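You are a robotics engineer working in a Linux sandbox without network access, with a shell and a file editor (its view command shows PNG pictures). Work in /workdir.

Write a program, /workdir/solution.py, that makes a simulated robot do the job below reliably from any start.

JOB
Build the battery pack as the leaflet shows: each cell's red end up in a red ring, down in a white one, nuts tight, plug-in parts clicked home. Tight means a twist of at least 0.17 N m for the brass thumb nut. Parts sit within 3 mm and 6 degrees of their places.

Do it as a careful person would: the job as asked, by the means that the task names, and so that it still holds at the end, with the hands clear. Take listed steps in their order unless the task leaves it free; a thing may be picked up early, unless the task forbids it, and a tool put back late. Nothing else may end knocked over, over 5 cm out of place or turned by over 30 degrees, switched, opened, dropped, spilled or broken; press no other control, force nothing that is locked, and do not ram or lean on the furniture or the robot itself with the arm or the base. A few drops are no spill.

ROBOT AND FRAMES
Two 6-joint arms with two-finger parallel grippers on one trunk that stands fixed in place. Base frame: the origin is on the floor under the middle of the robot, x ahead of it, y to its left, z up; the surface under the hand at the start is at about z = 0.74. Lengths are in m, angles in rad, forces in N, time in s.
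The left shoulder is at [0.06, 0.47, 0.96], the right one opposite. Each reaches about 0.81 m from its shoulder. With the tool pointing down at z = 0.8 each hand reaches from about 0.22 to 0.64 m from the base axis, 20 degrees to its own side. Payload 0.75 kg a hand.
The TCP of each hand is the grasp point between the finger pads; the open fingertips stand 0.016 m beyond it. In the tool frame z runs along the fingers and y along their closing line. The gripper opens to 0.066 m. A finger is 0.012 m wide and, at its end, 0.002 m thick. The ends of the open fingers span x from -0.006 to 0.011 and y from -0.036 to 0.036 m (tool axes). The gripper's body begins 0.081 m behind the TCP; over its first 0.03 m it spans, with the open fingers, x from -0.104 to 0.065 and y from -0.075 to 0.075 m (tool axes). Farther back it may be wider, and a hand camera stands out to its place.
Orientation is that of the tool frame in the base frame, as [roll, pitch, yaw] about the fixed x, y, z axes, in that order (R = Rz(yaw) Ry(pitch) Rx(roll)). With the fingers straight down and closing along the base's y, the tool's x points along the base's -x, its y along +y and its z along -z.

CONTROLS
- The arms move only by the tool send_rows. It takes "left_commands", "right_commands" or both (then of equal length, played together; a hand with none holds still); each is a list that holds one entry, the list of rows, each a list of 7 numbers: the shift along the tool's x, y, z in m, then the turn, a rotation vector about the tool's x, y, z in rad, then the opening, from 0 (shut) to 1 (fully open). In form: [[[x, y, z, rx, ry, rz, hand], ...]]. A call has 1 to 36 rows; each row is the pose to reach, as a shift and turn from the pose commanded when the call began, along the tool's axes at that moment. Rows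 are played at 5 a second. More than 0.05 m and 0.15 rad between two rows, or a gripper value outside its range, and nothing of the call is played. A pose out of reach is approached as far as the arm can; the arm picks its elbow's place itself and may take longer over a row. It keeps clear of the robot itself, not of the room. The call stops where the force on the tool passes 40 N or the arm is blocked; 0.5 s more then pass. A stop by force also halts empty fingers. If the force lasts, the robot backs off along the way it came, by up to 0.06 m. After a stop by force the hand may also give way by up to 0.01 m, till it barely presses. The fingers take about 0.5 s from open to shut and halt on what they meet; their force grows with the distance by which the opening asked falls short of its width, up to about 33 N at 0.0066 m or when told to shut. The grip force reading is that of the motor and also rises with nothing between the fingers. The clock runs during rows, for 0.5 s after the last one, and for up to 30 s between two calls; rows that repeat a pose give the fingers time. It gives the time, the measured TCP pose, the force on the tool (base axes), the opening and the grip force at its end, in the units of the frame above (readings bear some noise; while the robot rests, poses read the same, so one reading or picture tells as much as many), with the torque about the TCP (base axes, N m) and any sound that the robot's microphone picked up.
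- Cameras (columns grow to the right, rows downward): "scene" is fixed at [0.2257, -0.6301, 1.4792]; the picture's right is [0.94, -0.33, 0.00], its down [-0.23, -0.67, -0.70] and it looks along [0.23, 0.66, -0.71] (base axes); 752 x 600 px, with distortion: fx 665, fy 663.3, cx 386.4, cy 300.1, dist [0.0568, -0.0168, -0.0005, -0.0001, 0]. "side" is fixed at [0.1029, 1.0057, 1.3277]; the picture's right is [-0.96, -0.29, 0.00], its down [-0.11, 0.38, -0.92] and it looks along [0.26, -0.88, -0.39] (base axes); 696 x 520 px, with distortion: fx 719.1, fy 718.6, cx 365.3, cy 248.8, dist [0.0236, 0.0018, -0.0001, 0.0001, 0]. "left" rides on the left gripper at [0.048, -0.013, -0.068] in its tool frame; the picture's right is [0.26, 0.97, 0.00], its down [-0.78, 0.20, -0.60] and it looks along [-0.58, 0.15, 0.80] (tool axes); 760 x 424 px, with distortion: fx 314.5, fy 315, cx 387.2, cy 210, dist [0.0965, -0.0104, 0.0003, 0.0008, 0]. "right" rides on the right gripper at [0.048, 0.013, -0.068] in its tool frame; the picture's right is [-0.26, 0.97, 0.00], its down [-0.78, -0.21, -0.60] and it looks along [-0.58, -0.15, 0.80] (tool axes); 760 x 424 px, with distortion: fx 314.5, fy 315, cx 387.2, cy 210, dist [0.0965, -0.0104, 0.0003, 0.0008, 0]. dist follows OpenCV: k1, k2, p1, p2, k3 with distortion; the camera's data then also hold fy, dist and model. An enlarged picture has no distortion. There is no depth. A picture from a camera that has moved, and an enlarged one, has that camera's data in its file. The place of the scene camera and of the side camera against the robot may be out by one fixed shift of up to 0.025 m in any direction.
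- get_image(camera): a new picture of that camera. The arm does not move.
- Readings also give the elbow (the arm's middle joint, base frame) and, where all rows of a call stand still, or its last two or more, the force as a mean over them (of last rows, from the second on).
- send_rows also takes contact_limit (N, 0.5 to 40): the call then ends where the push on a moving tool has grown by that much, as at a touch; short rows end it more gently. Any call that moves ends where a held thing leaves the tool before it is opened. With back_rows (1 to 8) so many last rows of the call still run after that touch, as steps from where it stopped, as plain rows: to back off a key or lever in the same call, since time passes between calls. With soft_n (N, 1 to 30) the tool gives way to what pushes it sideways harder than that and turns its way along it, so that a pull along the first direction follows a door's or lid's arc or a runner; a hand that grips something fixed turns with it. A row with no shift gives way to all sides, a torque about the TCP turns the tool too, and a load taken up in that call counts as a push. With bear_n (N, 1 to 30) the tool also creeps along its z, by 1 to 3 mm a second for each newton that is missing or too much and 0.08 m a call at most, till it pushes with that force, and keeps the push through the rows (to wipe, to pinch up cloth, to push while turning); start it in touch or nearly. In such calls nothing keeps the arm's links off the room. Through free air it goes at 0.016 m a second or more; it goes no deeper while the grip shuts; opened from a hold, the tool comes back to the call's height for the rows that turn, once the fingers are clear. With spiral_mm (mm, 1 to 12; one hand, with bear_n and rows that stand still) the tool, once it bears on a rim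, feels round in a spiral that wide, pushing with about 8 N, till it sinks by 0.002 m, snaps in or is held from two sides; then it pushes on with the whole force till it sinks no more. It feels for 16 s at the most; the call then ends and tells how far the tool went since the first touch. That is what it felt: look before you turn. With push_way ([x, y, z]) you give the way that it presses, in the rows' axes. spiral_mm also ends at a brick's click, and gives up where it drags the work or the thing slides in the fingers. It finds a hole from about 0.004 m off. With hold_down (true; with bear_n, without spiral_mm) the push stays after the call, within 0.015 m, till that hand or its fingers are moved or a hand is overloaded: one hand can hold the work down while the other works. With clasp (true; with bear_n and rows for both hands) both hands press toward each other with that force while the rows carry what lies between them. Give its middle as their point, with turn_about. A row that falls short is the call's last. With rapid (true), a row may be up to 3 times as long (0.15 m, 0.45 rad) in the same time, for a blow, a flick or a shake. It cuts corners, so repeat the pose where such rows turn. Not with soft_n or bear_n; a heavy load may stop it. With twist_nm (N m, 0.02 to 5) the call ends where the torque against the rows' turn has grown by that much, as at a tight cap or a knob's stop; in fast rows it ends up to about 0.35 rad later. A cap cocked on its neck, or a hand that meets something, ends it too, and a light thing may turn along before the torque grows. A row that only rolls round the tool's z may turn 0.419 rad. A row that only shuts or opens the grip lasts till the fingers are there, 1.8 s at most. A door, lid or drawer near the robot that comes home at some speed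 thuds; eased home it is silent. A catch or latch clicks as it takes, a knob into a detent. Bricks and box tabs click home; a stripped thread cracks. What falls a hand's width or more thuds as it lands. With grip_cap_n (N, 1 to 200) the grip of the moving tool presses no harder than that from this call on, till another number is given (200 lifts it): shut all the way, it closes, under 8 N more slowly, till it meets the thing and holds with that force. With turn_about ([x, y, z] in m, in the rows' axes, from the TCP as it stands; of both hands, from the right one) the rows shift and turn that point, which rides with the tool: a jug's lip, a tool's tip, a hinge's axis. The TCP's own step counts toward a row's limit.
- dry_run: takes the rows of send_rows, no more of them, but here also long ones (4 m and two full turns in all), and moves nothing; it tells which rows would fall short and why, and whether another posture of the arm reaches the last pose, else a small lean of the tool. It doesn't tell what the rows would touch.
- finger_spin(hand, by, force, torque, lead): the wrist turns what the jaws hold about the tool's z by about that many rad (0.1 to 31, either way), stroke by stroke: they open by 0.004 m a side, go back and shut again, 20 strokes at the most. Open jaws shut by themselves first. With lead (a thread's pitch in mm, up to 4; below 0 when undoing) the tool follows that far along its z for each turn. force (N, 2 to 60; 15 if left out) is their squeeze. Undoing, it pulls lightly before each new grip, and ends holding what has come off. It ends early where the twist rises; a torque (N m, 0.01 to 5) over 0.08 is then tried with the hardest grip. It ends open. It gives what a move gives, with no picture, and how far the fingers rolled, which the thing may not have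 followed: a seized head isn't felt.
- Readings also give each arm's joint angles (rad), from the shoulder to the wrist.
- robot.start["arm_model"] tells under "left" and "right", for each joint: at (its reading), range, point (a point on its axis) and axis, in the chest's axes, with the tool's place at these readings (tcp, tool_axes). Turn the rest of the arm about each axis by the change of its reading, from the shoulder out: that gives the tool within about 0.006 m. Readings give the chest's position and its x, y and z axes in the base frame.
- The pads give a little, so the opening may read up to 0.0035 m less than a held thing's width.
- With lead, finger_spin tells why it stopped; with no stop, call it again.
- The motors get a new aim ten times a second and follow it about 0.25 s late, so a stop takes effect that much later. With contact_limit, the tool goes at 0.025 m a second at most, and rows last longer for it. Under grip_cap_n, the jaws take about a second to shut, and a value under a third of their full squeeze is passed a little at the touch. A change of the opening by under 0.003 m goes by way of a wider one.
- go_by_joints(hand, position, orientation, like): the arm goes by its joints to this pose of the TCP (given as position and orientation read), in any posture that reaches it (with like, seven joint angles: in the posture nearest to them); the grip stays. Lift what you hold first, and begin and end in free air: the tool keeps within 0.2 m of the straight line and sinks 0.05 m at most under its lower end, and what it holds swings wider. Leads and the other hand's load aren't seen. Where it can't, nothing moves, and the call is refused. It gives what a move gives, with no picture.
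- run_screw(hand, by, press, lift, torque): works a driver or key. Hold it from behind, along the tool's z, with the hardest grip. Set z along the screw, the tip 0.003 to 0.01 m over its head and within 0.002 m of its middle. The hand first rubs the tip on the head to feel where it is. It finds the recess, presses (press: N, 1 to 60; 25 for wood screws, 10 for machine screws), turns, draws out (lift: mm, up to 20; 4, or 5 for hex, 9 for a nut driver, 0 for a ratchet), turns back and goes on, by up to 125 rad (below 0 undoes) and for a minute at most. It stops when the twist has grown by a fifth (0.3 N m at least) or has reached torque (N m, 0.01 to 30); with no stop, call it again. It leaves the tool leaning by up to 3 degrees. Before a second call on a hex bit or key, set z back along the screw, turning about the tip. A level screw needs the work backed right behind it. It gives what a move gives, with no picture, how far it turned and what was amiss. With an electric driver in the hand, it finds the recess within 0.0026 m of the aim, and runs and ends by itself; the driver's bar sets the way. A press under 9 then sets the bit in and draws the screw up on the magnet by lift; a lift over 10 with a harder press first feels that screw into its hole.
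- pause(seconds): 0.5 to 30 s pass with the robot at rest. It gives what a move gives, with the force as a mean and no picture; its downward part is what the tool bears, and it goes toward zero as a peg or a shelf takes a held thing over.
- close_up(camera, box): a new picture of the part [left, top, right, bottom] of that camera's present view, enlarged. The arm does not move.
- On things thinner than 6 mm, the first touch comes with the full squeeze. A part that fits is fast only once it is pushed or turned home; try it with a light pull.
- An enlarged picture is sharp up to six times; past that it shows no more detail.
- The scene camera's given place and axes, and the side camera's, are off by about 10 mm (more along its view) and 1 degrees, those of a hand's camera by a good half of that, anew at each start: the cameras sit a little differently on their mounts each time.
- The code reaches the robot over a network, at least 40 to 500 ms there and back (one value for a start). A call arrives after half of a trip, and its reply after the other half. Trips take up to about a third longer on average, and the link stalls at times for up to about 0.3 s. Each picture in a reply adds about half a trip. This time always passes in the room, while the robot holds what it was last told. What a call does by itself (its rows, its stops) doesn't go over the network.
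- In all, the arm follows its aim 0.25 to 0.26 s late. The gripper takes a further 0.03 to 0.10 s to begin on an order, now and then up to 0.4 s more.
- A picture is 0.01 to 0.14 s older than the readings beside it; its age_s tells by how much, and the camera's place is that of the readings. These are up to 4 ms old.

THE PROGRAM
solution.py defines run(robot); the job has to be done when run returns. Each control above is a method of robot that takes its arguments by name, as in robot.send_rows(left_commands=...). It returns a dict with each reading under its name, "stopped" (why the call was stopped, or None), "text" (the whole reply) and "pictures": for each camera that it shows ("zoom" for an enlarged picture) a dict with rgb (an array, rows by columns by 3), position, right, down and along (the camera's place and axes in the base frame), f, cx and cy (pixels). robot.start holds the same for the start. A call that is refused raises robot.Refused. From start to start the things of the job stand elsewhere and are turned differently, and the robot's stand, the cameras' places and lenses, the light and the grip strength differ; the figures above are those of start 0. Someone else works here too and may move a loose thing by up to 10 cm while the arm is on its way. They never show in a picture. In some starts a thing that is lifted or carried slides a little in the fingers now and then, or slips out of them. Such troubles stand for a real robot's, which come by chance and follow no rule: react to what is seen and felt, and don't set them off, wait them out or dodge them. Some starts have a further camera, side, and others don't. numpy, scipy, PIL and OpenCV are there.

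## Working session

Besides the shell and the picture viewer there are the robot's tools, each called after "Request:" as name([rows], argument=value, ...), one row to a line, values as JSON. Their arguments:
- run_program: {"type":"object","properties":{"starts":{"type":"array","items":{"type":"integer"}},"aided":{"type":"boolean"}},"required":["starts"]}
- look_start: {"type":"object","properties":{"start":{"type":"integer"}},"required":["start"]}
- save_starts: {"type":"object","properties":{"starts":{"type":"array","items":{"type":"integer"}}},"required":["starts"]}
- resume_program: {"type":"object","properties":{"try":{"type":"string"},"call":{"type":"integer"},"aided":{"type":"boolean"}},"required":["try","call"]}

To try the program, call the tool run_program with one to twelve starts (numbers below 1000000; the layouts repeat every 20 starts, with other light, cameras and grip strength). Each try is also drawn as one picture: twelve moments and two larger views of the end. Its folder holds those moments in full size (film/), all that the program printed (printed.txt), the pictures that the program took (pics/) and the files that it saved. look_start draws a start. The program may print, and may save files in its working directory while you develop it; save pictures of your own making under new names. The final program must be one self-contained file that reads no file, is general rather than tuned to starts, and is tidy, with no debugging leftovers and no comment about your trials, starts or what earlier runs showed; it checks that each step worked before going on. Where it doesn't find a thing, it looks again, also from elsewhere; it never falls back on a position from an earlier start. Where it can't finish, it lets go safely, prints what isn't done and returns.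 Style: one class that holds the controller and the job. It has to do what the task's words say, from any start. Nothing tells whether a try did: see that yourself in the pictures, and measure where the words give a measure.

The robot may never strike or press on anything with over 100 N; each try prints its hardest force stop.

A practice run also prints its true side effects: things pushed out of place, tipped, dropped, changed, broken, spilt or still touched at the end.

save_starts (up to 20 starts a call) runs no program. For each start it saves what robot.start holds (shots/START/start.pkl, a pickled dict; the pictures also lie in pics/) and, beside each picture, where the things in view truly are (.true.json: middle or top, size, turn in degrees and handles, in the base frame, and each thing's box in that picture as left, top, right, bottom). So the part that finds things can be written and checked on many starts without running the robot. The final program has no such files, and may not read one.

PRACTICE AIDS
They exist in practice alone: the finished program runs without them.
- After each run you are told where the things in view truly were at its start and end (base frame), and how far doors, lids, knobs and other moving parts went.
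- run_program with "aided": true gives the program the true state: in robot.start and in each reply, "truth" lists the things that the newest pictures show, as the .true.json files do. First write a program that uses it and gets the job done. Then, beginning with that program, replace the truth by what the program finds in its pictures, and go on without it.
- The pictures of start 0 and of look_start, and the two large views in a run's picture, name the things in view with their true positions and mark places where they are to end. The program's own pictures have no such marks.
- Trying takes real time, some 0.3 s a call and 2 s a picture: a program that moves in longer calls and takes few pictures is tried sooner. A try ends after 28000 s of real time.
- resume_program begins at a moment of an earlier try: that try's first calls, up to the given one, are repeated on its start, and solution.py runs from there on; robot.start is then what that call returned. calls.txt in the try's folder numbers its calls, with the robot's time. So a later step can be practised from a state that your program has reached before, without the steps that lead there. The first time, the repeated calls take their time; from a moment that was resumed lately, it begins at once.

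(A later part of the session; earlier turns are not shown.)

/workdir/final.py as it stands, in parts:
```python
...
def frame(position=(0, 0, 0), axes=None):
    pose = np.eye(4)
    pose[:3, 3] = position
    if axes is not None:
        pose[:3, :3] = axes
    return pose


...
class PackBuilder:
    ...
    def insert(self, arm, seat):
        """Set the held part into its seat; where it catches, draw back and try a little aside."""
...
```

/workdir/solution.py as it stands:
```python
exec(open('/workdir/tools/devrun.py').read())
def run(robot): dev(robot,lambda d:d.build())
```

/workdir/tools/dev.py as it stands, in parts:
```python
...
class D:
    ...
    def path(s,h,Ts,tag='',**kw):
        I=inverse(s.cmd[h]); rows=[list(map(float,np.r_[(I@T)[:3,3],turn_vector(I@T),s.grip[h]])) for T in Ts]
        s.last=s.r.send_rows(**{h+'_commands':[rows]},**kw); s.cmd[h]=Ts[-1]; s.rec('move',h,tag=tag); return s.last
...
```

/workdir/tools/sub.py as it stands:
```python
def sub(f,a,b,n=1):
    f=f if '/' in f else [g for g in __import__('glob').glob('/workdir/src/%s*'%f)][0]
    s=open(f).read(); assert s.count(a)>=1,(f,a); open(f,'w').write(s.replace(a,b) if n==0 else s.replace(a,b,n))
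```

```bash
cd /workdir && sed -n 901,1330p final.py
```

```text
    def take_aim(self, arm):
        """Make the commanded pose known, at the start or after the robot has steered by itself. Needs free air."""
        arm.sag, arm.ways, arm.adrift = arm.free_sag, np.zeros(6), False
        arm.sent = forward(arm.chain, arm.angles + arm.sag)
        self.call("go_by_joints", hand=arm.side, position=arm.sent[:3, 3].tolist(), like=arm.joints,
                  orientation=Rotation.from_matrix(arm.sent[:3, :3]).as_euler("xyz").tolist())

    def led(self, arm, angles):
        """The pose to command so that the soft joints come to these angles."""
        return forward(arm.chain, angles + arm.sag + arm.ways * FRICTION)

    def drive(self, arm, path, learning=1.0, **options):
        """Take the arm through these angles; a share of what the move falls short by is added to the next."""
        aims, last = [], arm.angles
        for angles in path:
            moves = np.abs(angles - last) > SLIGHT
            arm.ways, last = np.where(moves, np.sign(angles - last), arm.ways), np.where(moves, angles, last)
            aims.append(self.led(arm, angles))
        reply = self.send(arm, aims + aims[-1:], **options)
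        if not reply["stopped"]:
            arm.sag = (arm.sag + learning * (path[-1] - arm.angles)).clip(SAG - 0.04, SAG + 0.04)
        return reply

    def line(self, start, end, stride, swing=None):
        """Poses along the straight way between two poses."""
        step = offset(start, end)
        number = int(max(length(step[:3]) / stride, length(step[3:]) / (swing or min(0.11, 8 * stride)))) + 1
        return [motion(step * k / number, start[:3, 3]) @ start for k in range(1, number + 1)]

    def sweep(self, arm, start, end, stride):
        """Poses on a straight way, with the hand turning as the joints allow."""
        first, last = self.angles_for(arm, start), self.angles_for(arm, end)
        turning = [hand_pose(arm.chain, arm.errors, angles) for angles in np.linspace(first, last, 9)]
        angle = 8 * max(length(offset(a, b)[3:]) for a, b in zip(turning, turning[1:]))
        number = int(max((length(end[:3, 3] - start[:3, 3]) + 0.1 * angle) / stride, 3.3 * 0.1 * angle / stride)) + 1
        return [frame(position, hand_pose(arm.chain, arm.errors, angles)[:3, :3]) for position, angles in
                zip(np.linspace(start[:3, 3], end[:3, 3], number + 1), np.linspace(first, last, number + 1))][1:]

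    def glide(self, arm, goal, stride=6 * MM, **options):
        path = [self.angles_for(arm, pose) for pose in self.line(arm.pose, goal, stride)]
        return self.drive(arm, path, **options)

    def correction(self, arm, goal, points, back):
        """The small change of the nimble joints that takes out the points' miss across the way back."""
        def misses(pose):
            miss = np.cross(place(goal, points) - place(pose, points), back)
            return np.r_[miss.ravel() / len(points) ** 0.5, offset(pose, goal)[3:] * 0.03]

        now = misses(arm.pose)
        rates = now - [misses(hand_pose(arm.chain, arm.errors, arm.angles + nudge)) for nudge in np.diag(NIMBLE)]
        return NIMBLE * np.linalg.solve(rates @ rates.T + (0.2 * MM) ** 2 * np.eye(6), rates @ now)

    def close_in(self, arm, goal, least, points=np.zeros((1, 3)), back=EZ, most=25 * MM, patience=2):
        """Come up to the goal in ever shorter steps that steer the points onto their line; gives the gap that stays.

        The big joints never turn back on this way, so their friction does not throw the hand about."""
        def gap_left():
            return (place(arm.pose, points) - place(goal, points)).mean(0) @ back

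        stalls, sag, clicks = 0, arm.sag, self.clicks
        while stalls < patience and gap_left() > 1 * MM and self.clicks == clicks:
            gap = gap_left()
            step = min(max(0.55 * gap, least), max(gap, 2 * MM), most)
            here, there = frame(gap * back) @ goal, frame((gap - step) * back) @ goal
            if step > 9 * MM:
                self.glide(arm, there)
            else:
                change = self.angles_for(arm, there) - self.angles_for(arm, here)
                change += 0.8 * self.correction(arm, goal, points, back)
                self.drive(arm, [arm.angles + share * change for share in (0.5, 1)])
            stalls, sag = (stalls + 1, sag) if gap - gap_left() < 0.35 * step else (0, arm.sag)
        arm.sag = sag
        return gap_left()

    def set_opening(self, arm, width):
        arm.opening = float(np.clip(width, 0, SPAN))
        self.send(arm, [arm.sent] * 2)

    def rest(self, arm, width=None, **options):
        """Stay put with no joint pulling either way, and set the opening."""
        arm.ways, arm.sag = np.zeros(6), arm.sag.clip(arm.free_sag - SLACK, arm.free_sag + SLACK)
        arm.opening = arm.opening if width is None else float(np.clip(width, 0, SPAN))
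        return self.send(arm, [self.led(arm, arm.angles)] * (1 if width is None else 5), **options)

    # ------------------------------------------------------------------------ getting about

    def bodies(self, *but):
        known = [self.holder] * (self.holder is not None) + self.stands + self.parts
        return [body for body in known if not any(body is skipped for skipped in but)]

    def room(self, pose, points, *but):
        """How far a hand at this pose, and the points that go with it, keep from the mat and from all on it."""
        points, bodies = place(pose, points), self.bodies(*but)
        tall = [corners(body) for body in bodies if body.pose[2, 3] + body.model.radius > self.level + 0.05]
        tall = np.concatenate([np.zeros((0, 3))] + tall)
        return min(points[:, 2].min() - self.level, clearance(points, bodies),
                   clearance(tall, [Record(model=PALM, pose=pose)]) - 4 * MM, 0.05)

    def outline(self, arm):
        """Points all over a hand and what it holds, in the hand's frame."""
        points = hand_points(max(arm.width, arm.opening))
        return np.r_[points, place(arm.grip, arm.held.model.corners)] if arm.held else points

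    def travel(self, arm, goal, alone=True):
        """Take the hand and what it holds to a pose in free air, over whatever is in the way."""
        if arm.adrift:
            self.take_aim(arm)
        points, carried = self.outline(arm), [each.held for each in self.arms]
        top = max(arm.pose[2, 3], goal[2, 3])
        routes = [(arm.pose, goal)] + [tuple(raised(end, top + rise - end[2, 3]) for end in (arm.pose, goal))
                                       for rise in np.arange(0, 0.2, 0.02)]
        for start, end in routes:
            crossing = [start] + self.sweep(arm, start, end, 12 * MM)
            if all(self.room(pose, points, *carried) > 14 * MM for pose in crossing):
                break
        else:
            raise RuntimeError("there is no free way for the hand")
        other = self.other(arm)
        gap = min(length(place(pose, -0.11 * EZ) - place(other.pose, -0.11 * EZ)) for pose in crossing)
        if alone and gap < 0.29:
            self.park(other)
        poses = self.line(arm.pose, start, 20 * MM) if start[2, 3] > arm.pose[2, 3] else []
        poses += self.sweep(arm, start, end, 35 * MM)
        poses += self.line(end, goal, 20 * MM) if end[2, 3] > goal[2, 3] else []
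        reply = self.drive(arm, [self.angles_for(arm, pose) for pose in poses])
        if reply["stopped"] or length(offset(arm.pose, goal)[:3]) > 25 * MM:
            raise RuntimeError(f"the {arm.side} hand was held up")
        arm.free_sag = (arm.free_sag + arm.sag) / 2

    def rise(self, arm, height=RISE):
        """Take the hand straight up, and once more if it has fallen short."""
        goal = raised(arm.pose, height)
        if not self.glide(arm, goal)["stopped"] and goal[2, 3] - arm.pose[2, 3] > 10 * MM:
            self.glide(arm, goal)

    def park(self, arm):
        shoulder = arm.chain.shoulder
        goal = pointing([shoulder[0] + 0.3, 0.72 * shoulder[1], self.level + 0.2], 0, 0)
        if arm.held:
            goal[:3, :3] = arm.pose[:3, :3]
        if length(goal[:3, 3] - arm.pose[:3, 3]) > 20 * MM:
            self.travel(arm, goal, alone=False)

    def outward(self, arm, point):
        return bearing(point - arm.chain.shoulder)

    def vantage(self, arm, point, yaw, tilt, distance, aside=0):
        """The hand's pose from which its camera sees the point clear of the fingers."""
        pose = pointing(0, yaw, tilt)
        sight = unit(np.array([-np.tan(18 * DEG), np.tan(aside), 1]))
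        pose[:3, 3] = point - pose[:3, :3] @ (arm.eye[:3, 3] + distance * sight)
        return pose

    def face(self, arm, point, yaws, distance, least_tilt=0, alone=True):
        """Bring the camera to look at the point, from one of the yaws and as steeply as the arm can."""
        for tilt in np.arange(least_tilt, 50 * DEG, 5 * DEG):
            for yaw in yaws:
                goal = self.vantage(arm, point, yaw, tilt, distance)
                if self.ease_at(arm, goal) > 0.2 and self.room(goal, hand_points(arm.opening)) > 15 * MM:
                    self.travel(arm, goal, alone)
                    return True
        return False

    # ------------------------------------------------------------------------ looking

    def look(self, arm, points=None, margin=10 * MM):
        """A picture from the hand's camera, enlarged to the points if there are any."""
        if points is not None:
            local = place(inverse(arm.pose @ arm.eye), points)
            flat = (local[:, :2] / np.maximum(local[:, 2:], 0.02)).clip(-1.2, 1.2)
            pixels = arm.lens.centre + arm.lens.focal * flat * (1 + arm.lens.bulge * length(flat)[:, None] ** 2)
            scale = arm.lens.focal / local[:, 2].mean()
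            half = np.maximum(np.ptp(pixels, axis=0) / 2 + scale * margin, arm.lens.size * scale * MM / 12)
            middle = (pixels.min(0) + pixels.max(0)) / 2
            box = np.r_[(middle - half).clip(0, arm.lens.size * 0.8),
                        (middle + half).clip(arm.lens.size * 0.2, arm.lens.size)]
            picture = self.call("close_up", camera=arm.side, box=box.astype(int).tolist())["pictures"]["zoom"]
        else:
            picture = self.call("get_image", camera=arm.side)["pictures"][arm.side]
        view = make_view(picture)
        self.update_pose(arm, view.pose @ inverse(arm.camera))
        view.pose = arm.pose @ arm.eye
        hide_fingers(view, arm.pose, arm.width, (1, -1))
        other = self.other(arm)
        if (place(inverse(view.pose) @ other.pose, on_finger(KNUCKLE, 1, 0))[:, 2] > 0.02).all():
            beside = place(inverse(other.pose), view.pose[:3, 3])[1]
            in_front = [side for side in (1, -1) if side * beside > 0.04 or not other.held]
            hide_fingers(view, other.pose, other.width, in_front)
        return view

    def fit(self, view, bodies, spread, doubt=None, pivot=None, least=0.45):
        """Fit the bodies to the view and, where it bears that out, move them there."""
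        pivot = bodies[0].pose[:3, 3] if pivot is None else pivot
        result = align(view, bodies, self.bodies(*bodies), pivot, spread)
        if doubt and result.share < 0.8:
            farther = align(view, bodies, self.bodies(*bodies), pivot, spread, doubt)
            result = farther if farther.count > 1.15 * result.count else result
        result.good = result.share > least and result.count > 12
        for body in bodies if result.good else ():
            body.pose = result.change @ body.pose
        return result

    def find_camera(self, arm):
        """Learn from the fingers in a picture how the camera sits on the hand."""
        for attempt in range(4):
            picture = self.call("get_image", camera=arm.side)["pictures"][arm.side]
            view = make_view(picture)
            view.pose = inverse(TIPS) @ arm.camera
            hand, share = fit_fingers(view, arm.width)
            if share > 0.6:
                arm.eye = inverse(hand) @ view.pose
                arm.lens = Record(focal=view.focal, centre=view.centre, bulge=picture["dist"][0],
                                  size=np.array(view.usable.shape[::-1]))
                return
            self.travel(arm, pointing([0.3 + 0.03 * attempt, 0.4 * arm.chain.shoulder[1], self.level + 0.2], 0, 0))
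        raise RuntimeError(f"the {arm.side} camera does not show the fingers")

    def spots(self, near=None):
        """Places on the table to look at, row by row or outwards from a point."""
        spots = [np.array([x, y, self.level])
                 for x in (0.38, 0.5, 0.29) for y in (0.2, 0.1, 0, -0.13, -0.27, -0.38, 0.3)]
        return spots if near is None else sorted(spots, key=lambda spot: length(spot + 0.06 * EX - near))

    def find_holder(self):
        arm = self.right
        for spot in self.spots(np.array([0.55, -0.02, self.level])):
            if not self.face(arm, spot, [0, self.outward(arm, spot)], 0.33):
                continue
            view = self.look(arm)
            guess = Record(kind="holder", model=holder_model(["white"] * 8), pose=holder_guess(view, self.level))
            if guess.pose is None or not self.fit(view, [guess], leeway(12, 4), (12 * MM, 4 * DEG * EZ)).good:
                continue
            self.holder = read_holder(view, guess.pose)
            if self.holder:
                self.holder.pose = upright(self.holder.pose[:3, 3], bearing(self.holder.pose[:3, 0]))
                return
        raise RuntimeError("the holder was not found")

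    def calibrate(self, arm, number):
        """Learn the arm's errors from views of the holder in widely different postures."""
        centre, sights = place(self.holder.pose, 25 * MM * EZ), []
        goals = [self.vantage(arm, centre, self.outward(arm, centre) + yaw * DEG, tilt * DEG, distance, aside * DEG)
                 for yaw in range(-75, 76, 15) for tilt in (-10, 0, 10, 20, 30, 40)
                 for distance in (0.23, 0.28, 0.33) for aside in (-25, 0, 25)]
        goals = [goal for goal in goals if self.ease_at(arm, goal) > 0.2 and 0.14 < goal[2, 3] - self.level < 0.25
                 and goal[0, 3] < centre[0] + 0.02 and goal[1, 3] * np.sign(arm.chain.shoulder[1]) > -0.06]
        postures = np.array([self.angles_for(arm, goal) for goal in goals]) * (3, 2, 2, 1, 1, 0.6)
        order = [length(postures - postures.mean(0)).argmin()]
        while len(order) < min(number + 4, len(goals)):
            order.append(length(postures[:, None] - postures[order]).min(1).argmax())
        for index in order[:1] + sorted(order[1:number], key=lambda k: postures[k, 5]) + order[number:]:
            self.travel(arm, goals[index])
            doubt = (35 * MM, 9 * DEG * EZ) if not sights else (15 * MM, 4 * DEG * EZ)
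            view, seen = self.look(arm, corners(self.holder), doubt[0]), Record(**vars(self.holder))
            result = align(view, [seen], [], centre, leeway(20, 5), doubt)
            if result.share > 0.5:
                seen.pose = result.change @ seen.pose
                lever = np.eye(6)
                lever[:3, 3:] = np.cross(arm.pose[:3, 3] - centre, np.eye(3))
                sights.append(Record(angles=arm.angles, hand=inverse(seen.pose) @ arm.pose, weight=np.linalg.inv(
                    np.linalg.cholesky(lever @ result.spread @ lever.T + leeway(0.2, 0.08)))))
                self.solve_errors(arm, sights)
                centre = place(self.holder.pose, 25 * MM * EZ)
                colours = colours_at(view, place(seen.pose, np.insert(rim(oblong(190, 115), 5 * MM)[0], 2, 0, axis=1)))
                arm.mat = np.median(colours, axis=0) if len(sights) == 1 else arm.mat
            if len(sights) == number:
                return
        if len(sights) < 4:
            raise RuntimeError(f"the {arm.side} camera does not show the holder well enough")

    def solve_errors(self, arm, sights):
        """Fit the arm's errors to the sights; the right arm's also settle where the holder stands."""
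        sizes = np.r_[ERROR_SIZES, np.array([0.05, 0.05, 0.05, 0, 0, 0.2]) * (arm is self.right)]
        holder = self.holder.pose

        def misses(scaled):
            values = scaled * sizes
            moved = motion(values[18:], holder[:3, 3]) @ holder
            hands = [hand_pose(arm.chain, values[:18], sight.angles) for sight in sights]
            return np.concatenate([sight.weight @ offset(hand, moved @ sight.hand)
                                   for sight, hand in zip(sights, hands)] + [scaled])

        guess = np.r_[arm.errors / ERROR_SIZES, np.zeros(6)]
        result = least_squares(misses, guess, loss="soft_l1", f_scale=3, max_nfev=8)
        values = result.x * sizes
        arm.errors, self.holder.pose = values[:18], motion(values[18:], holder[:3, 3]) @ holder
        self.level = self.holder.pose[2, 3]
        self.update_pose(arm, arm.tool)

    def missing(self, kind):
        return COUNTS[kind] - sum(part.kind == kind for part in self.parts)

    def examine(self, arm, part):
        """Look closely at a part that has fallen or been moved, and may lie aslant; tells whether it is there."""
        view, pivot, best = self.look(arm, corners(part), 15 * MM), part.pose[:3, 3], Record(good=False, count=0)
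        slants = 15 * DEG * np.array([EX, -EX, EY, -EY])
        starts = [motion(np.r_[0.15 * part.model.radius * EZ, slant], pivot) @ part.pose for slant in slants]
        for pose, slack in [(part.pose, 0.6)] + [(pose, 6) for pose in [part.pose] + starts]:
            trial = Record(kind=part.kind, model=part.model, pose=pose)
            result = self.fit(view, [trial], leeway((4, 4, 1 + slack), (slack, slack, 8)), (10 * MM, 6 * DEG * EZ))
            if result.good and result.count > 1.15 * best.count:
                best, part.pose = result, trial.pose
        return best.good

    def survey(self, arm):
        """Take note of the parts in the hand's view that are not known yet."""
        view = self.look(arm)
        for kind in COUNTS:
            for pose in sightings(view, kind, self.level, arm.mat) if self.missing(kind) else ():
                if clearance(pose[None, :3, 3], [self.holder] + self.parts) < 6 * MM:
                    continue
                trials = [Record(kind=kind, model=MODELS[kind], pose=pose @ upright(0, yaw), seat=None)
                          for yaw in ((0, np.pi) if kind in ("cover", "board") else (0,))]
                off_rails = kind in WIDE and self.seats
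                spread = leeway((4, 4, 5), (3, 3, 8)) if off_rails else leeway((4, 4, 1), (0.5, 0.5, 8))
                results = [self.fit(view, [trial], spread, (6 * MM, 5 * DEG * EZ), least=0.4) for trial in trials]
                result, part = max(zip(results, trials), key=lambda pair: pair[0].share)
                if self.missing(kind) and (self.examine(arm, part) if self.seats else result.good):
                    self.parts.append(part)
                    if kind in STANDS and not self.seats:
                        self.stands.append(Record(model=STANDS[kind], pose=part.pose))

    def search_parts(self, kinds, near=None):
        """Look over the table until no part of these kinds is missing; tells whether that came about."""
        for swing in (0, 1):
            for spot in self.spots(near):
                if not any(self.missing(kind) for kind in kinds):
                    return True
                arm = self.left if spot[1] > 0 else self.right
                if not arm.held and self.face(arm, spot, [swing * self.outward(arm, spot)], 0.33 - 0.05 * swing):
                    self.survey(arm)
        return not any(self.missing(kind) for kind in kinds)

    def prepare(self):
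        for arm in self.arms:
            self.find_camera(arm)
        self.find_holder()
        self.calibrate(self.right, 8)
        self.calibrate(self.left, 6)
        self.search_parts(COUNTS)

    # ------------------------------------------------------------------------ choosing grips

    def merit(self, arm, pose, width, part, strained=False):
        """How well a hand fits round a part at this pose: over 0 where it can be, 1 where it has room to spare."""
        freedom = (self.ease_at(arm, pose, raised(pose, RISE)) - (0.025 if strained else 0.1)) / 0.3
        return freedom if freedom < 0 else min(freedom, self.room(pose, hand_points(width), part) / (2 * MM), 1)

    def best_goal(self, arm, part, grip, width, targets, turning=False):
        """The merit and the pose of the hand that best sets a part, so gripped, on one of the targets.

        With turning, the hand must be able to give the part a clockwise stroke from there."""
        goals = [target @ inverse(grip) for target in targets]
        merits = [self.merit(arm, goal, width + 2 * RELEASE, part) - 0.05 * abs(self.angles_for(arm, goal)[5])
                  for goal in goals]
        if turning:
            merits = np.min([np.roll(merits, k) for k in range(round(STROKE / (ALL_ROUND.step * DEG)) + 1)], axis=0)
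        return max(merits), goals[np.argmax(merits)]

    def best_hold(self, part, targets, turning=False, strained=False):
        """The arm and the grip that best take a part from where it is to one of the targets.

        Strained, the arm may pick it up at the very edge of its reach."""
        best = Record(merit=-np.inf)
        for tilt in np.arange(0, 55 if strained else 49, 3) * DEG:
            for arm in self.arms:
                options = []
                for width, middle, yaw, drawback in HOLDS[part.kind]:
                    if 1 - drawback - 0.6 * tilt < best.merit:
                        continue
                    hand = pointing(middle, yaw, tilt) @ frame(PAD * EZ)
                    grip = inverse(hand) @ (LYING if part.kind == "cell" else np.eye(4))
                    hand = part.pose @ inverse(grip)
                    cost = drawback + 0.6 * tilt + 0.05 * abs(self.angles_for(arm, hand)[5])
                    merit = self.merit(arm, hand, min(width + 2 * APPROACH, SPAN), part, strained)
                    if merit > 0:
                        options.append(Record(merit=merit - cost, cost=cost, arm=arm, grip=grip, width=width))
                options.sort(key=lambda option: -option.merit)
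                for option in options[:len(HOLDS[part.kind]) // len(targets) + 3]:
                    if option.merit > best.merit:
                        merit = self.best_goal(arm, part, option.grip, option.width, targets, turning)[0]
                        option.merit = min(option.merit, merit - option.cost)
                        best = option if merit > 0 and option.merit > best.merit else best
        return best

    def hold_for(self, part, seat):
        """How to pick a part up for a seat. A cell goes into the left hand, its lower end ahead, to be passed on."""
        if part.kind != "cell":
            return self.best_hold(part, self.targets(seat), part.kind == "nut")
        hand = pointing(part.pose[:3, 3] - PAD * EZ, bearing(-seat.local[2, 2] * part.pose[:3, 2]), 0)
        width = HOLDS["cell"][0][0]
        merit = self.merit(self.left, hand, width + 2 * APPROACH, part)
        return Record(merit=merit if merit > 0 else -np.inf, arm=self.left, grip=inverse(hand) @ part.pose, width=width)

    # ------------------------------------------------------------------------ picking up

    def locate(self, arm, part):
        """Fit a loose part in an enlarged picture."""
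        view = self.look(arm, corners(part))
        for spread, least in ((leeway((4, 4, 1.5), (0.7, 0.7, 8)), 0.5), (leeway((4, 4, 3), (5, 5, 8)), 0.6)):
            if self.fit(view, [part], spread, (20 * MM, 5 * DEG * EZ), least=least).good:
                return view
        self.forget(part, "is not where it was")

    def squeeze(self, arm, part, width, grip):
        """Shut the fingers on the part; the pads square it up but for what lies in their plane."""
        self.rest(arm, 0)
        if not width - 4 * MM < arm.width < width + 2.5 * MM:
            raise RuntimeError(f"the fingers missed the {part.kind}")
        miss = steps(inverse(arm.pose) @ part.pose @ inverse(grip), -PAD * EZ) * (1, 0, 1, 0, 1, 0)
        arm.held, arm.held_width, arm.grip = part, arm.width, motion(miss, -PAD * EZ) @ grip

    def pick(self, part, hold, set_down=None):
        arm = hold.arm
        arm.set_down = set_down
        arm.opening = min(hold.width + 2 * APPROACH, SPAN)
        self.travel(arm, raised(part.pose @ inverse(hold.grip), 40 * MM))
        self.locate(arm, part)
        if self.close_in(arm, part.pose @ inverse(hold.grip), 6 * MM) > 4 * MM:
            raise RuntimeError(f"the fingers did not get round the {part.kind}")
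        self.squeeze(arm, part, hold.width, hold.grip)
        self.rise(arm)

    def let_go(self, arm, room):
        """Open the fingers by some room a side, and farther if they have caught a wider stretch of the part."""
        arm.held = None
        self.rest(arm, arm.held_width + 1.5 * MM + 2 * room)
        if arm.width > arm.opening + 1.5 * MM:
            self.rest(arm, arm.width + 3 * MM + 2 * room)
```

```bash
cd /workdir && sed -n 1331,1806p final.py
```

```text
    def check_grip(self, arm, view, shifts=(2, 1, 2), turns=(1.5, 5, 1.5)):
        """Measure in the view how the held part sits in the fingers, where it may have slid and swung."""
        part, axes, pads = arm.held, arm.pose[:3, :3], place(arm.pose, -PAD * EZ)
        for slide, swing, least in ((1, 1, 0.45), (3, 3, 0.35), (3, 6, 0.5)):
            spread = leeway(np.multiply(shifts, (slide, 1, slide)), np.multiply(turns, (1, swing, 1)), axes)
            if self.fit(view, [part], spread, (slide * 5 * MM, swing * 6 * DEG * axes[:, 1]), pads, least).good:
                arm.grip = inverse(arm.pose) @ part.pose
                return
        if part.kind not in SLIM:
            raise RuntimeError(f"the {part.kind} is not seen in the fingers")

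    def put_down(self, arm):
        """Lay the held part on the mat, in one of the poses that it was picked up for."""
        part = arm.held
        goal = self.best_goal(arm, part, arm.grip, arm.held_width, arm.set_down)[1]
        target = goal @ arm.grip
        self.travel(arm, raised(goal, 35 * MM))
        self.check_grip(arm, self.look(arm, corners(part)))
        self.close_in(arm, raised(target @ inverse(arm.grip), -2 * MM), 4 * MM)
        self.let_go(arm, APPROACH)
        self.rise(arm)

    def relay(self, part, seat):
        """Move a part to a free place between the arms, from which it can be taken to its seat."""
        home = part.pose
        height = self.level + MM * (REST[part.kind] if part.kind not in STANDS else 0)
        stands_round = len(FITTINGS[part.kind].turns) > 2 and part.kind != "cell"
        for x, y in RELAY_SPOTS:
            targets = []
            for yaw in np.arange(0, 360, 360 if stands_round else 45) * DEG:
                part.pose = upright((x, y, height), yaw) @ (LYING if part.kind == "cell" else np.eye(4))
                if clearance(corners(part), self.bodies(part)) > 15 * MM:
                    targets.append((self.hold_for(part, seat).merit, part.pose))
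            best = max([merit for merit, _ in targets], default=-np.inf)
            targets = [pose for merit, pose in targets if merit > best - 0.3]
            part.pose = home
            if targets and stands_round:
                targets = [targets[0] @ upright(0, yaw) for yaw in FITTINGS[part.kind].turns]
            hold = self.best_hold(part, targets, strained=True) if targets else None
            if hold and hold.merit > -np.inf:
                self.pick(part, hold, targets)
                self.put_down(hold.arm)
                return
        raise RuntimeError(f"the {part.kind} is out of reach")

    def take(self, seat):
        """Pick up a part for the seat."""
        if not self.loose(seat.kind):
            raise RuntimeError(f"a {seat.kind} is missing")
        part = min(self.loose(seat.kind), key=lambda part: length(part.pose[:3, 3] - (*RELAY_SPOTS[0], self.level)))
        if seat.kind == "cell":
            self.read_cell(part)
        hold = self.hold_for(part, seat)
        if hold.merit == -np.inf:
            self.relay(part, seat)
            hold = self.hold_for(part, seat)
        if hold.merit == -np.inf:
            raise RuntimeError(f"there is no way to grip the {part.kind}")
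        self.pick(part, hold)

    def fetch(self, seat):
        """Get a part for the seat into a hand that can set it in, going on from what the hands hold."""
        for arm in self.arms:
            if arm.held and arm.set_down:
                self.put_down(arm)
        if not any(arm.held for arm in self.arms):
            self.take(seat)
        if seat.kind == "cell" and self.left.held:
            self.hand_over(seat)
        return self.left if self.left.held else self.right

    # ------------------------------------------------------------------------ cells

    def read_cell(self, cell):
        """Look at one end of a lying cell and turn its frame so that z runs to the red end."""
        for arm in self.arms:
            ahead = self.outward(arm, cell.pose[:3, 3])
            yaw = min((bearing(way * cell.pose[:3, 2]) for way in (1, -1)), key=lambda yaw: abs(wrapped(yaw - ahead)))
            for tilt in (20, 30):
                if self.face(arm, cell.pose[:3, 3], [yaw, yaw + 0.4, yaw - 0.4], 0.17, tilt * DEG):
                    end = red_end(self.locate(arm, cell), cell)
                    if end:
                        cell.pose = cell.pose @ frame(axes=np.diag([1, end, end]))
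                        return
        raise RuntimeError("the cell's red end was not made out")

    def hand_over(self, seat):
        """Pass the cell from the left hand to the right one, which takes it by its upper end."""
        giver, taker, cell, up = self.left, self.right, self.left.held, seat.local[2, 2]

        def worth(tilt):
            grip = inverse(frame(axes=seat.local[:3, :3]) @ cell_hold(tilt))
            return self.best_goal(taker, cell, grip, giver.held_width, self.targets(seat))[0] - 0.6 * tilt

        def hold():
            axis = up * cell.pose[:3, 2]
            across = unit(np.cross(EZ, -axis))
            return frame(cell.pose[:3, 3], np.c_[np.cross(across, axis), across, axis]) @ cell_hold(tilt)

        tilt = max(np.arange(5, 31, 5) * DEG, key=worth)
        self.travel(giver, pointing([0.385, 0, self.level + 0.11], -94 * DEG, 54 * DEG) @ upright(0, np.pi))
        self.rest(giver)
        taker.opening, taker.set_down = 34 * MM, None
        self.travel(taker, hold() @ frame(-45 * MM * EZ), alone=False)
        view = self.look(taker, corners(cell))
        for swing, least in ((0, 0.5), (15, 0.3)):
            doubt = (10 * MM, swing * DEG * giver.pose[:3, 1])
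            if self.fit(view, [cell], leeway(5, 3 + swing / 2), doubt, least=least).good:
                break
        else:
            raise RuntimeError("the cell is not seen in the left hand")
        giver.grip, goal = inverse(giver.pose) @ cell.pose, hold()
        self.close_in(taker, goal, 9 * MM, back=-goal[:3, 2])
        self.squeeze(taker, cell, HOLDS["cell"][0][0], inverse(goal) @ cell.pose)
        self.let_go(giver, 8 * MM)
        self.glide(giver, giver.pose @ frame(-45 * MM * EZ))

    # ------------------------------------------------------------------------ setting in

    def list_seats(self):
        """All seats in the leaflet's order, the cells' from the farthest to the nearest."""
        seats = [Record(kind="cell", part=None, height=0, local=frame(MM * np.r_[pocket, 42.8], np.diag([1, up, up])))
                 for pocket, up in zip(POCKETS, np.where(np.array(self.holder.paints) == "red", 1, -1))]
        seats.sort(key=lambda seat: -length(self.targets(seat)[0][:3, 3] - self.right.chain.shoulder))
        return seats + [Record(kind=kind, part=None, height=0, tight=False, local=frame(MM * np.array(spot)))
                        for kind, spot in SEATS]

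    def loose(self, kind):
        return [part for part in self.parts if part.kind == kind and part.seat is None]

    def pack(self, *but):
        return [body for body in self.bodies(*but) if body is self.holder or getattr(body, "seat", None)]

    def base(self, kind):
        """What carries a part of this kind."""
        return next(body for body in self.pack() if body.kind == FITTINGS[kind].base)

    def targets(self, seat):
        """The poses in which a part may sit in the seat."""
        return [self.base(seat.kind).pose @ seat.local @ upright(0, yaw) for yaw in FITTINGS[seat.kind].turns]

    def nearest_target(self, seat, part):
        target = min(self.targets(seat), key=lambda pose: length(offset(pose, part.pose)[3:]))
        is_round = len(FITTINGS[part.kind].turns) > 2
        return target @ upright(0, is_round * turn_vector(inverse(target) @ part.pose)[2])

    def sight_seat(self, view, seat, part, needed=True):
        """Follow the pack to where the view shows it on the mat; gives the part's seated pose as seen."""
        pack, base, pivot = self.pack(part), self.base(part.kind), self.targets(seat)[0][:3, 3]
        whole = align(view, pack, self.bodies(*pack), pivot, leeway(1.5, 0.3), (4 * MM, 0 * EZ))
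        if whole.share < 0.34 or whole.count < 25:
            if needed:
                raise RuntimeError("the pack is not where it was")
            return self.nearest_target(seat, part)
        slide = motion(steps(whole.change, pivot) * (1, 1, 0, 0, 0, 1), pivot)
        for body in pack:
            body.pose = slide @ body.pose
        change = whole.change @ inverse(slide)
        own = align(view, shifted([base], change), self.bodies(base), pivot, leeway((0.5, 0.5, 0.3), (0.1, 0.1, 0.3)))
        if own.share > 0.4 and own.count > 15:
            change = own.change @ change
        return change @ self.nearest_target(seat, part)

    def look_at_seat(self, arm, seat, part):
        target = self.nearest_target(seat, part)
        around = target[:3, 3] + 28 * MM * np.array([EX, -EX, EY, -EY]) - (part.kind == "cell") * 11 * MM * EZ
        around = corners(self.holder) if part.kind in WIDE else around
        return self.look(arm, np.r_[corners(part), place(target, part.model.corners), around], 5 * MM)

    def side_view(self, arm, seat):
        """The other hand's view of the held part along the fingers' closing line, posed in the seat's frame."""
        other, point = self.other(arm), (self.targets(seat)[0][:3, 3] + arm.pose[:3, 3]) / 2
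        ahead = self.outward(other, point)
        swing = wrapped(2 * (bearing(arm.pose[:3, 1]) - ahead)) / 2
        other.opening = SPAN
        if not self.face(other, point, [ahead + share * swing for share in (0.65, 0.3, 0)], 0.3, 30 * DEG, alone=False):
            raise RuntimeError(f"the {other.side} camera cannot get to see the {seat.kind}")
        view = self.look_at_seat(other, seat, arm.held)
        view.pose = inverse(self.sight_seat(view, seat, arm.held)) @ view.pose
        return view

    def line_up(self, arm, seat, needed=True):
        """Look at the held part and the pack; gives the hand's pose that seats the part.

        The other hand's camera helps where the fingers hide a slim part, or a wide part hides the pack."""
        if seat.kind in WIDE:
            view, seated = self.side_view(arm, seat), self.nearest_target(seat, arm.held)
            view.pose = seated @ view.pose
            self.check_grip(arm, view, (2, 2, 2), (0.7, 3, 0.7))
        elif seat.kind in SLIM:
            view = self.side_view(arm, seat)
            seated = self.sight_seat(self.look_at_seat(arm, seat, arm.held), seat, arm.held, needed)
            view.pose = seated @ view.pose
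            self.check_grip(arm, view, (2, 0.1, 2), (0.1, 1.5, 0.1))
        else:
            view = self.look_at_seat(arm, seat, arm.held)
            self.check_grip(arm, view)
            seated = self.sight_seat(view, seat, arm.held, needed)
        return seated @ inverse(arm.grip)

    def insert(self, arm, seat):
        """Set the held part into its seat; where it catches, draw back and try a little aside."""
        part, fitting = arm.held, FITTINGS[seat.kind]
        height = 80 * MM if seat.kind == "cell" else fitting.entry + 25 * MM
        bring_home = self.start_nut if seat.kind == "nut" else self.plug_in if fitting.base == "cover" else self.lower
        for aside in RETRIES:
            goal = self.best_goal(arm, part, arm.grip, arm.held_width, self.targets(seat), seat.kind == "nut")[1]
            self.travel(arm, raised(goal, height))
            goal = self.line_up(arm, seat, seat.kind != "cell")
            points = place(arm.grip, fitting.points * (1, 1, seat.local[2, 2]))
            self.close_in(arm, raised(goal, fitting.entry + 12 * MM), 10 * MM, points)
            goal = self.line_up(arm, seat)
            if length(offset(arm.pose, goal)[3:]) > 4 * DEG:
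                continue
            if bring_home(arm, seat, frame(MM * np.r_[aside, 0]) @ goal, points):
                return
            self.rest(arm)
            self.rise(arm, goal[2, 3] + fitting.entry + 20 * MM - arm.pose[2, 3])
        raise RuntimeError(f"the {part.kind} does not go in")

    def lower(self, arm, seat, aim, points):
        """Let a part slide down into its seat; tells whether it got there. A cell may go the last bit alone."""
        mouth = raised(aim, FITTINGS[seat.kind].entry)
        self.close_in(arm, mouth, 2.5 * MM, points)
        entered = self.close_in(arm, raised(mouth, -4 * MM), 2.5 * MM, points, patience=3) < 1.5 * MM
        enough = (12 if seat.kind == "cell" else 4) * MM
        return entered and self.close_in(arm, raised(aim, -2 * MM), 3 * MM, points, most=6 * MM) < enough

    def inspect(self, arm, seat, part):
        """Find a part on its seat, from where the hand is or else from elsewhere; tells whether it sits right."""
        point = self.targets(seat)[0][:3, 3]
        for swing in (None, 0, 0.6, -0.6):
            if swing is not None and not self.face(arm, point, [self.outward(arm, point) + swing], 0.2):
                continue
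            part.pose = raised(self.nearest_target(seat, part), seat.height)
            view = self.look(arm, corners(part), 20 * MM)
            part.pose = seated = raised(self.sight_seat(view, seat, part, False), seat.height)
            wide = swing is not None
            if self.fit(view, [part], leeway(1.5 + 3 * wide, 1.5 + 3 * wide), ((4 + 8 * wide) * MM, 0 * EZ)).good:
                right = length(offset(seated, part.pose)[:3]) < 2.5 * MM
                if right or wide:
                    return right
        self.forget(part, "is not seen in its seat")

    def leave(self, arm, seat):
        """Let go of a seated part and rise; one that only lies there is looked at, and gripped again if it is askew."""
        part = arm.held
        self.let_go(arm, RELEASE)
        self.rise(arm)
        if seat.kind in WIDE:
            self.travel(arm, frame(MM * np.array([-70, 0, 20])) @ arm.pose)
        if seat.kind not in FASTENED and not self.inspect(arm, seat, part):
            self.pick(part, Record(arm=arm, grip=arm.grip, width=arm.held_width + 1 * MM, merit=0))
            raise RuntimeError(f"the {part.kind} did not sit right")
        part.pose, part.seat, seat.part = raised(self.nearest_target(seat, part), seat.height), seat, part

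    # ------------------------------------------------------------------------ nuts

    def swing(self, arm, hand, nut, start, end, shift=np.zeros(3), hop=0, **options):
        """Take the hand round the nut's axis as the thread leads, from this pose turned by one angle to another.

        On its way it moves aside by the shift, and it is higher by the hop in the middle."""
        poses = []
        for share in np.linspace(0, 1, 15)[1:]:
            angle = start + share * (end - start)
            way = share * shift + (PITCH * angle / (2 * np.pi) + hop * np.sin(np.pi * share)) * EZ
            poses.append(motion(np.r_[way, angle * EZ], nut.pose[:3, 3]) @ hand)
        return self.drive(arm, [self.angles_for(arm, pose) for pose in poses], **options)

    def stroke(self, arm, seat, nut, push=0, **options):
        """Turn the gripped nut clockwise, drawing the pack back to where it stood as it tends to creep away."""
        astray = (self.home @ seat.local - self.holder.pose @ seat.local)[:3, 3] * (1, 1, 0)
        draw = unit(astray) * min(0.6 * length(astray), 3 * MM)
        return self.swing(arm, raised(arm.pose, -push), nut, 0, -STROKE, draw, learning=0, **options)

    def start_nut(self, arm, seat, aim, points):
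        """Press the nut lightly on its stud and, if a picture shows it centred there, give it a first stroke."""
        for height in (FITTINGS["nut"].entry, 3 * MM):
            self.close_in(arm, raised(aim, height), 2.5 * MM, points)
        miss = (arm.held.pose - self.line_up(arm, seat) @ arm.grip)[:3, 3]
        if length(miss[:2]) > 2.5 * MM:
            return False
        self.stroke(arm, seat, arm.held, 3 * MM)
        seat.height = FITTINGS["nut"].entry - PITCH
        return True

    def sight_nut(self, arm, seat):
        """Look at a nut on its stud and measure how high it still stands above the cover."""
        nut = seat.part
        view = self.look_at_seat(arm, seat, nut)
        seated = self.sight_seat(view, seat, nut)
        nut.pose = raised(seated, seat.height)
        if not self.fit(view, [nut], leeway((0.4, 0.4, 1), 0.5), (3 * MM, 0 * EZ), least=0.35).good:
            raise RuntimeError("the nut is not seen on its stud")
        seat.height = nut.pose[2, 3] - seated[2, 3]

    def regrips(self, seat):
        """Bring a hand to a started nut; yields the arm each time that its open fingers stand round it for a stroke."""
        nut = seat.part
        hold = self.best_hold(nut, self.targets(seat), turning=True)
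        if hold.merit == -np.inf:
            raise RuntimeError("the nut is out of reach")
        arm = hold.arm
        start = self.best_goal(arm, nut, hold.grip, hold.width, self.targets(seat), turning=True)[1]
        start = frame(-(start @ hold.grip)[:3, 3]) @ start
        arm.opening = hold.width + 7.5 * MM
        self.travel(arm, upright(nut.pose[:3, 3] + 35 * MM * EZ, -STROKE) @ start)
        self.sight_nut(arm, seat)
        self.close_in(arm, upright(nut.pose[:3, 3] + 2 * MM * EZ, -STROKE) @ start, 6 * MM)
        misses = 0
        while misses < 8:
            hop = max(4 * MM - seat.height, 0)
            self.swing(arm, frame(nut.pose[:3, 3]) @ start, nut, -STROKE, 0, hop=hop, learning=0.4)
            self.sight_nut(arm, seat)
            miss = (inverse(arm.pose) @ frame(nut.pose[:3, 3]) @ start)[:3, 3]
            misses = misses + 1 if length(miss / (2.5, 1.8, 2.5)) > 1 * MM else 0
            if misses:
                self.swing(arm, frame(nut.pose[:3, 3]) @ start, nut, 0, -STROKE, hop=hop, learning=0)
            else:
                yield arm
        raise RuntimeError("the fingers do not get round the nut")

    def turn_nut(self, arm, seat, **options):
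        """Grip the nut, give it a stroke and let go; tells whether the stroke was stopped."""
        opening = arm.opening
        self.set_opening(arm, 0)
        if abs(arm.width - HOLDS["nut"][0][0]) > 3.5 * MM:
            raise RuntimeError("the fingers missed the nut")
        reply = self.stroke(arm, seat, seat.part, 2 * MM * (seat.height > 6 * MM), **options)
        self.set_opening(arm, opening)
        return bool(reply["stopped"])

    def run_down(self, seat):
        """Turn a started nut until it is seen just above the cover, or to sink no more close to it."""
        heights = []
        for arm in self.regrips(seat):
            heights.append(seat.height)
            stays = len(heights) > 8 and np.mean(heights[-9:-6]) - np.mean(heights[-3:]) < PITCH / 2
            if np.mean(heights[-2:]) < NEARLY_DOWN + stays * 1.2 * MM:
                return self.rise(arm)
            if len(heights) > 12 and np.mean(heights[-13:-10]) - np.mean(heights[-3:]) < PITCH:
                raise RuntimeError("the nut does not go down")
            self.turn_nut(arm, seat)

    def tighten(self, seat, twists):
        """Turn a nut that is down until one of the twists, each tried for one stroke, is reached."""
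        for twist, arm in zip(twists, self.regrips(seat)):
            seat.tight = self.turn_nut(arm, seat, twist_nm=twist)
            if seat.tight:
                break
        self.rise(arm)

    # ------------------------------------------------------------------------ plug-in parts

    def bear_down(self, arm, force, rows, **options):
        """Let the robot press the hand straight down with a force."""
        lower = forward(arm.chain, self.angles_for(arm, raised(arm.pose, -5 * MM)))
        way = unit((inverse(arm.tool) @ lower)[:3, 3])
        self.send(arm, [arm.sent] * rows, bear_n=force, push_way=way.tolist(), **options)
        arm.sent, arm.adrift = self.led(arm, arm.angles), True

    def plug_in(self, arm, seat, aim, points):
        """Bring a part right over its socket, let it feel its way in and press it; tells whether it clicked home."""
        def miss():
            return (place(arm.pose, points) - place(aim, points)).mean(0)

        clicks, entry = self.clicks, FITTINGS[seat.kind].entry
        for again in range(3):
            if again:
                self.rise(arm, 12 * MM)
            self.close_in(arm, raised(aim, entry + 0.7 * MM), 2.5 * MM, points)
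            if length(miss()[:2]) < 1.1 * MM:
                break
        self.bear_down(arm, 12, 2, spiral_mm=3)
        if self.clicks == clicks and length(miss()[:2]) < 4 * MM and miss()[2] < entry - 2.5 * MM:
            self.bear_down(arm, 22, 12)
        return self.clicks > clicks

    # ------------------------------------------------------------------------ the whole job

    def fill(self, seat):
        arm = self.fetch(seat)
        self.insert(arm, seat)
        self.leave(arm, seat)

    def withdraw(self, arm):
        """Back a hand out of whatever it was at; fingers that hold no part are opened first."""
        self.rest(arm, None if arm.held else arm.width + 7 * MM)
        if self.room(arm.pose, self.outline(arm), arm.held) < 15 * MM:
            self.rise(arm)

    def find_pack(self):
        """Look whether the pack still stands where it did, and follow it if it has been moved."""
        point, pack = place(self.holder.pose, 40 * MM * EZ), self.pack()
        on_mat = leeway((10, 10, 0.05), (0.01, 0.01, 5))
        for swing in (0, 0.7, -0.7):
            for arm in (arm for arm in self.arms if not arm.held):
                if not self.face(arm, point, [self.outward(arm, point) + swing], 0.3):
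                    continue
                if self.fit(self.look(arm, corners(self.holder), 40 * MM), pack, on_mat, (30 * MM, 9 * DEG * EZ)).good:
                    return
                if self.fit(self.look(arm), pack, on_mat, (110 * MM, 25 * DEG * EZ)).good:
                    return
        raise RuntimeError("the pack is not found")

    def recover(self):
        """Get the hands clear and bring what is known of the table up to date."""
        for arm in sorted(self.arms, key=lambda arm: arm.held is not None):
            self.withdraw(arm)
        self.find_pack()
        self.search_parts(COUNTS, self.last_seen)

    def persist(self, step, *arguments):
        """Carry a step out, and again after each trouble with it."""
        for attempt in range(ATTEMPTS):
            try:
                if attempt and self.seats:
                    self.recover()
                return step(*arguments)
            except Exception as trouble:
                print(f"Trouble: {trouble}.")
                last = trouble
        raise last

    def clear_hand(self, arm):
        """Put down what a hand still holds, as it is held, and draw the hand back."""
        self.withdraw(arm)
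        if arm.held:
            part = arm.held
            low = part.pose[2, 3] - corners(part)[:, 2].min()
            poses = [frame((x, y, self.level + low), part.pose[:3, :3]) for x, y in RELAY_SPOTS]
            rooms = [min(clearance(place(pose, part.model.corners), self.bodies(part)), 0.02)
                     + min(self.room(pose @ inverse(arm.grip), PALM.corners, part), 0) for pose in poses]
            target = poses[np.argmax(rooms)]
            self.travel(arm, raised(target @ inverse(arm.grip), 35 * MM))
            self.close_in(arm, raised(target @ inverse(arm.grip), -5 * MM), 4 * MM)
            self.let_go(arm, 15 * MM)
            self.rise(arm)
        self.park(arm)

    def fasten(self, nuts):
        """Run both nuts down before either is tightened, so that the cover stays level; then check each once more."""
        for nut in nuts:
            self.persist(self.run_down, nut)
        for twists in (TWISTS + PROOFS, PROOFS):
            for nut in reversed(nuts):
                self.persist(self.tighten, nut, twists)

    def assemble(self):
        nuts = [seat for seat in self.seats if seat.kind == "nut"]
        for seat in self.seats:
            if seat.part is None:
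                self.persist(self.fill, seat)
            if seat is nuts[-1] and not seat.tight:
                self.fasten(nuts)

    def build(self):
        try:
            self.persist(self.prepare)
            self.seats, self.home = self.list_seats(), self.holder.pose
            self.assemble()
        except Exception as trouble:
            print(f"Stopped because {trouble}.")
        for arm in self.arms:
            try:
                self.clear_hand(arm)
            except Exception as trouble:
                print(f"The {arm.side} hand is not drawn back because {trouble}.")
        undone = [f"{seat.kind} not set in" for seat in self.seats if seat.part is None]
        undone += ["nut not proved tight" for seat in self.seats if seat.kind == "nut" and seat.part and not seat.tight]
        print("The pack is built." if self.seats and not undone else "Not done: " + (", ".join(undone) or "all of it"))


def run(robot):
    PackBuilder(robot).build()
```

```bash
cd /workdir && cat tools/sub.py && python3 - <<'E'
import sys
sys.path.insert(0,'tools')
from sub import sub
sub('p3',"best, change = (-np.inf, None), np.eye(4)","best, change = -np.inf, np.eye(4)")
sub('p3',"if score > best[0]:\n                    middle","if score > best:\n                    middle")
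sub('p3',"best, change = (score, None), frame(way) @ trial","best, change = score, frame(way) @ trial")
E
python3 tools/build.py && diff final.py final_040.py; cp final.py solution.py; python3 -c "import solution; print(solution.run)"; grep -n "open(\|/workdir\|pickle\|truth" solution.py
```

```text
def sub(f,a,b,n=1):
    f=f if '/' in f else [g for g in __import__('glob').glob('/workdir/src/%s*'%f)][0]
    s=open(f).read(); assert s.count(a)>=1,(f,a); open(f,'w').write(s.replace(a,b) if n==0 else s.replace(a,b,n))
unused globals []
undefined set()
unread fields set()
1806 lines; over 120: 0 max 120
495c495
<     best, change = -np.inf, np.eye(4)
---
>     best, change = (-np.inf, None), np.eye(4)
502c502
<                 if score > best:
---
>                 if score > best[0]:
506c506
<                     best, change = score, frame(way) @ trial
---
>                     best, change = (score, None), frame(way) @ trial
<function run at 0x7f5d21966340>
```

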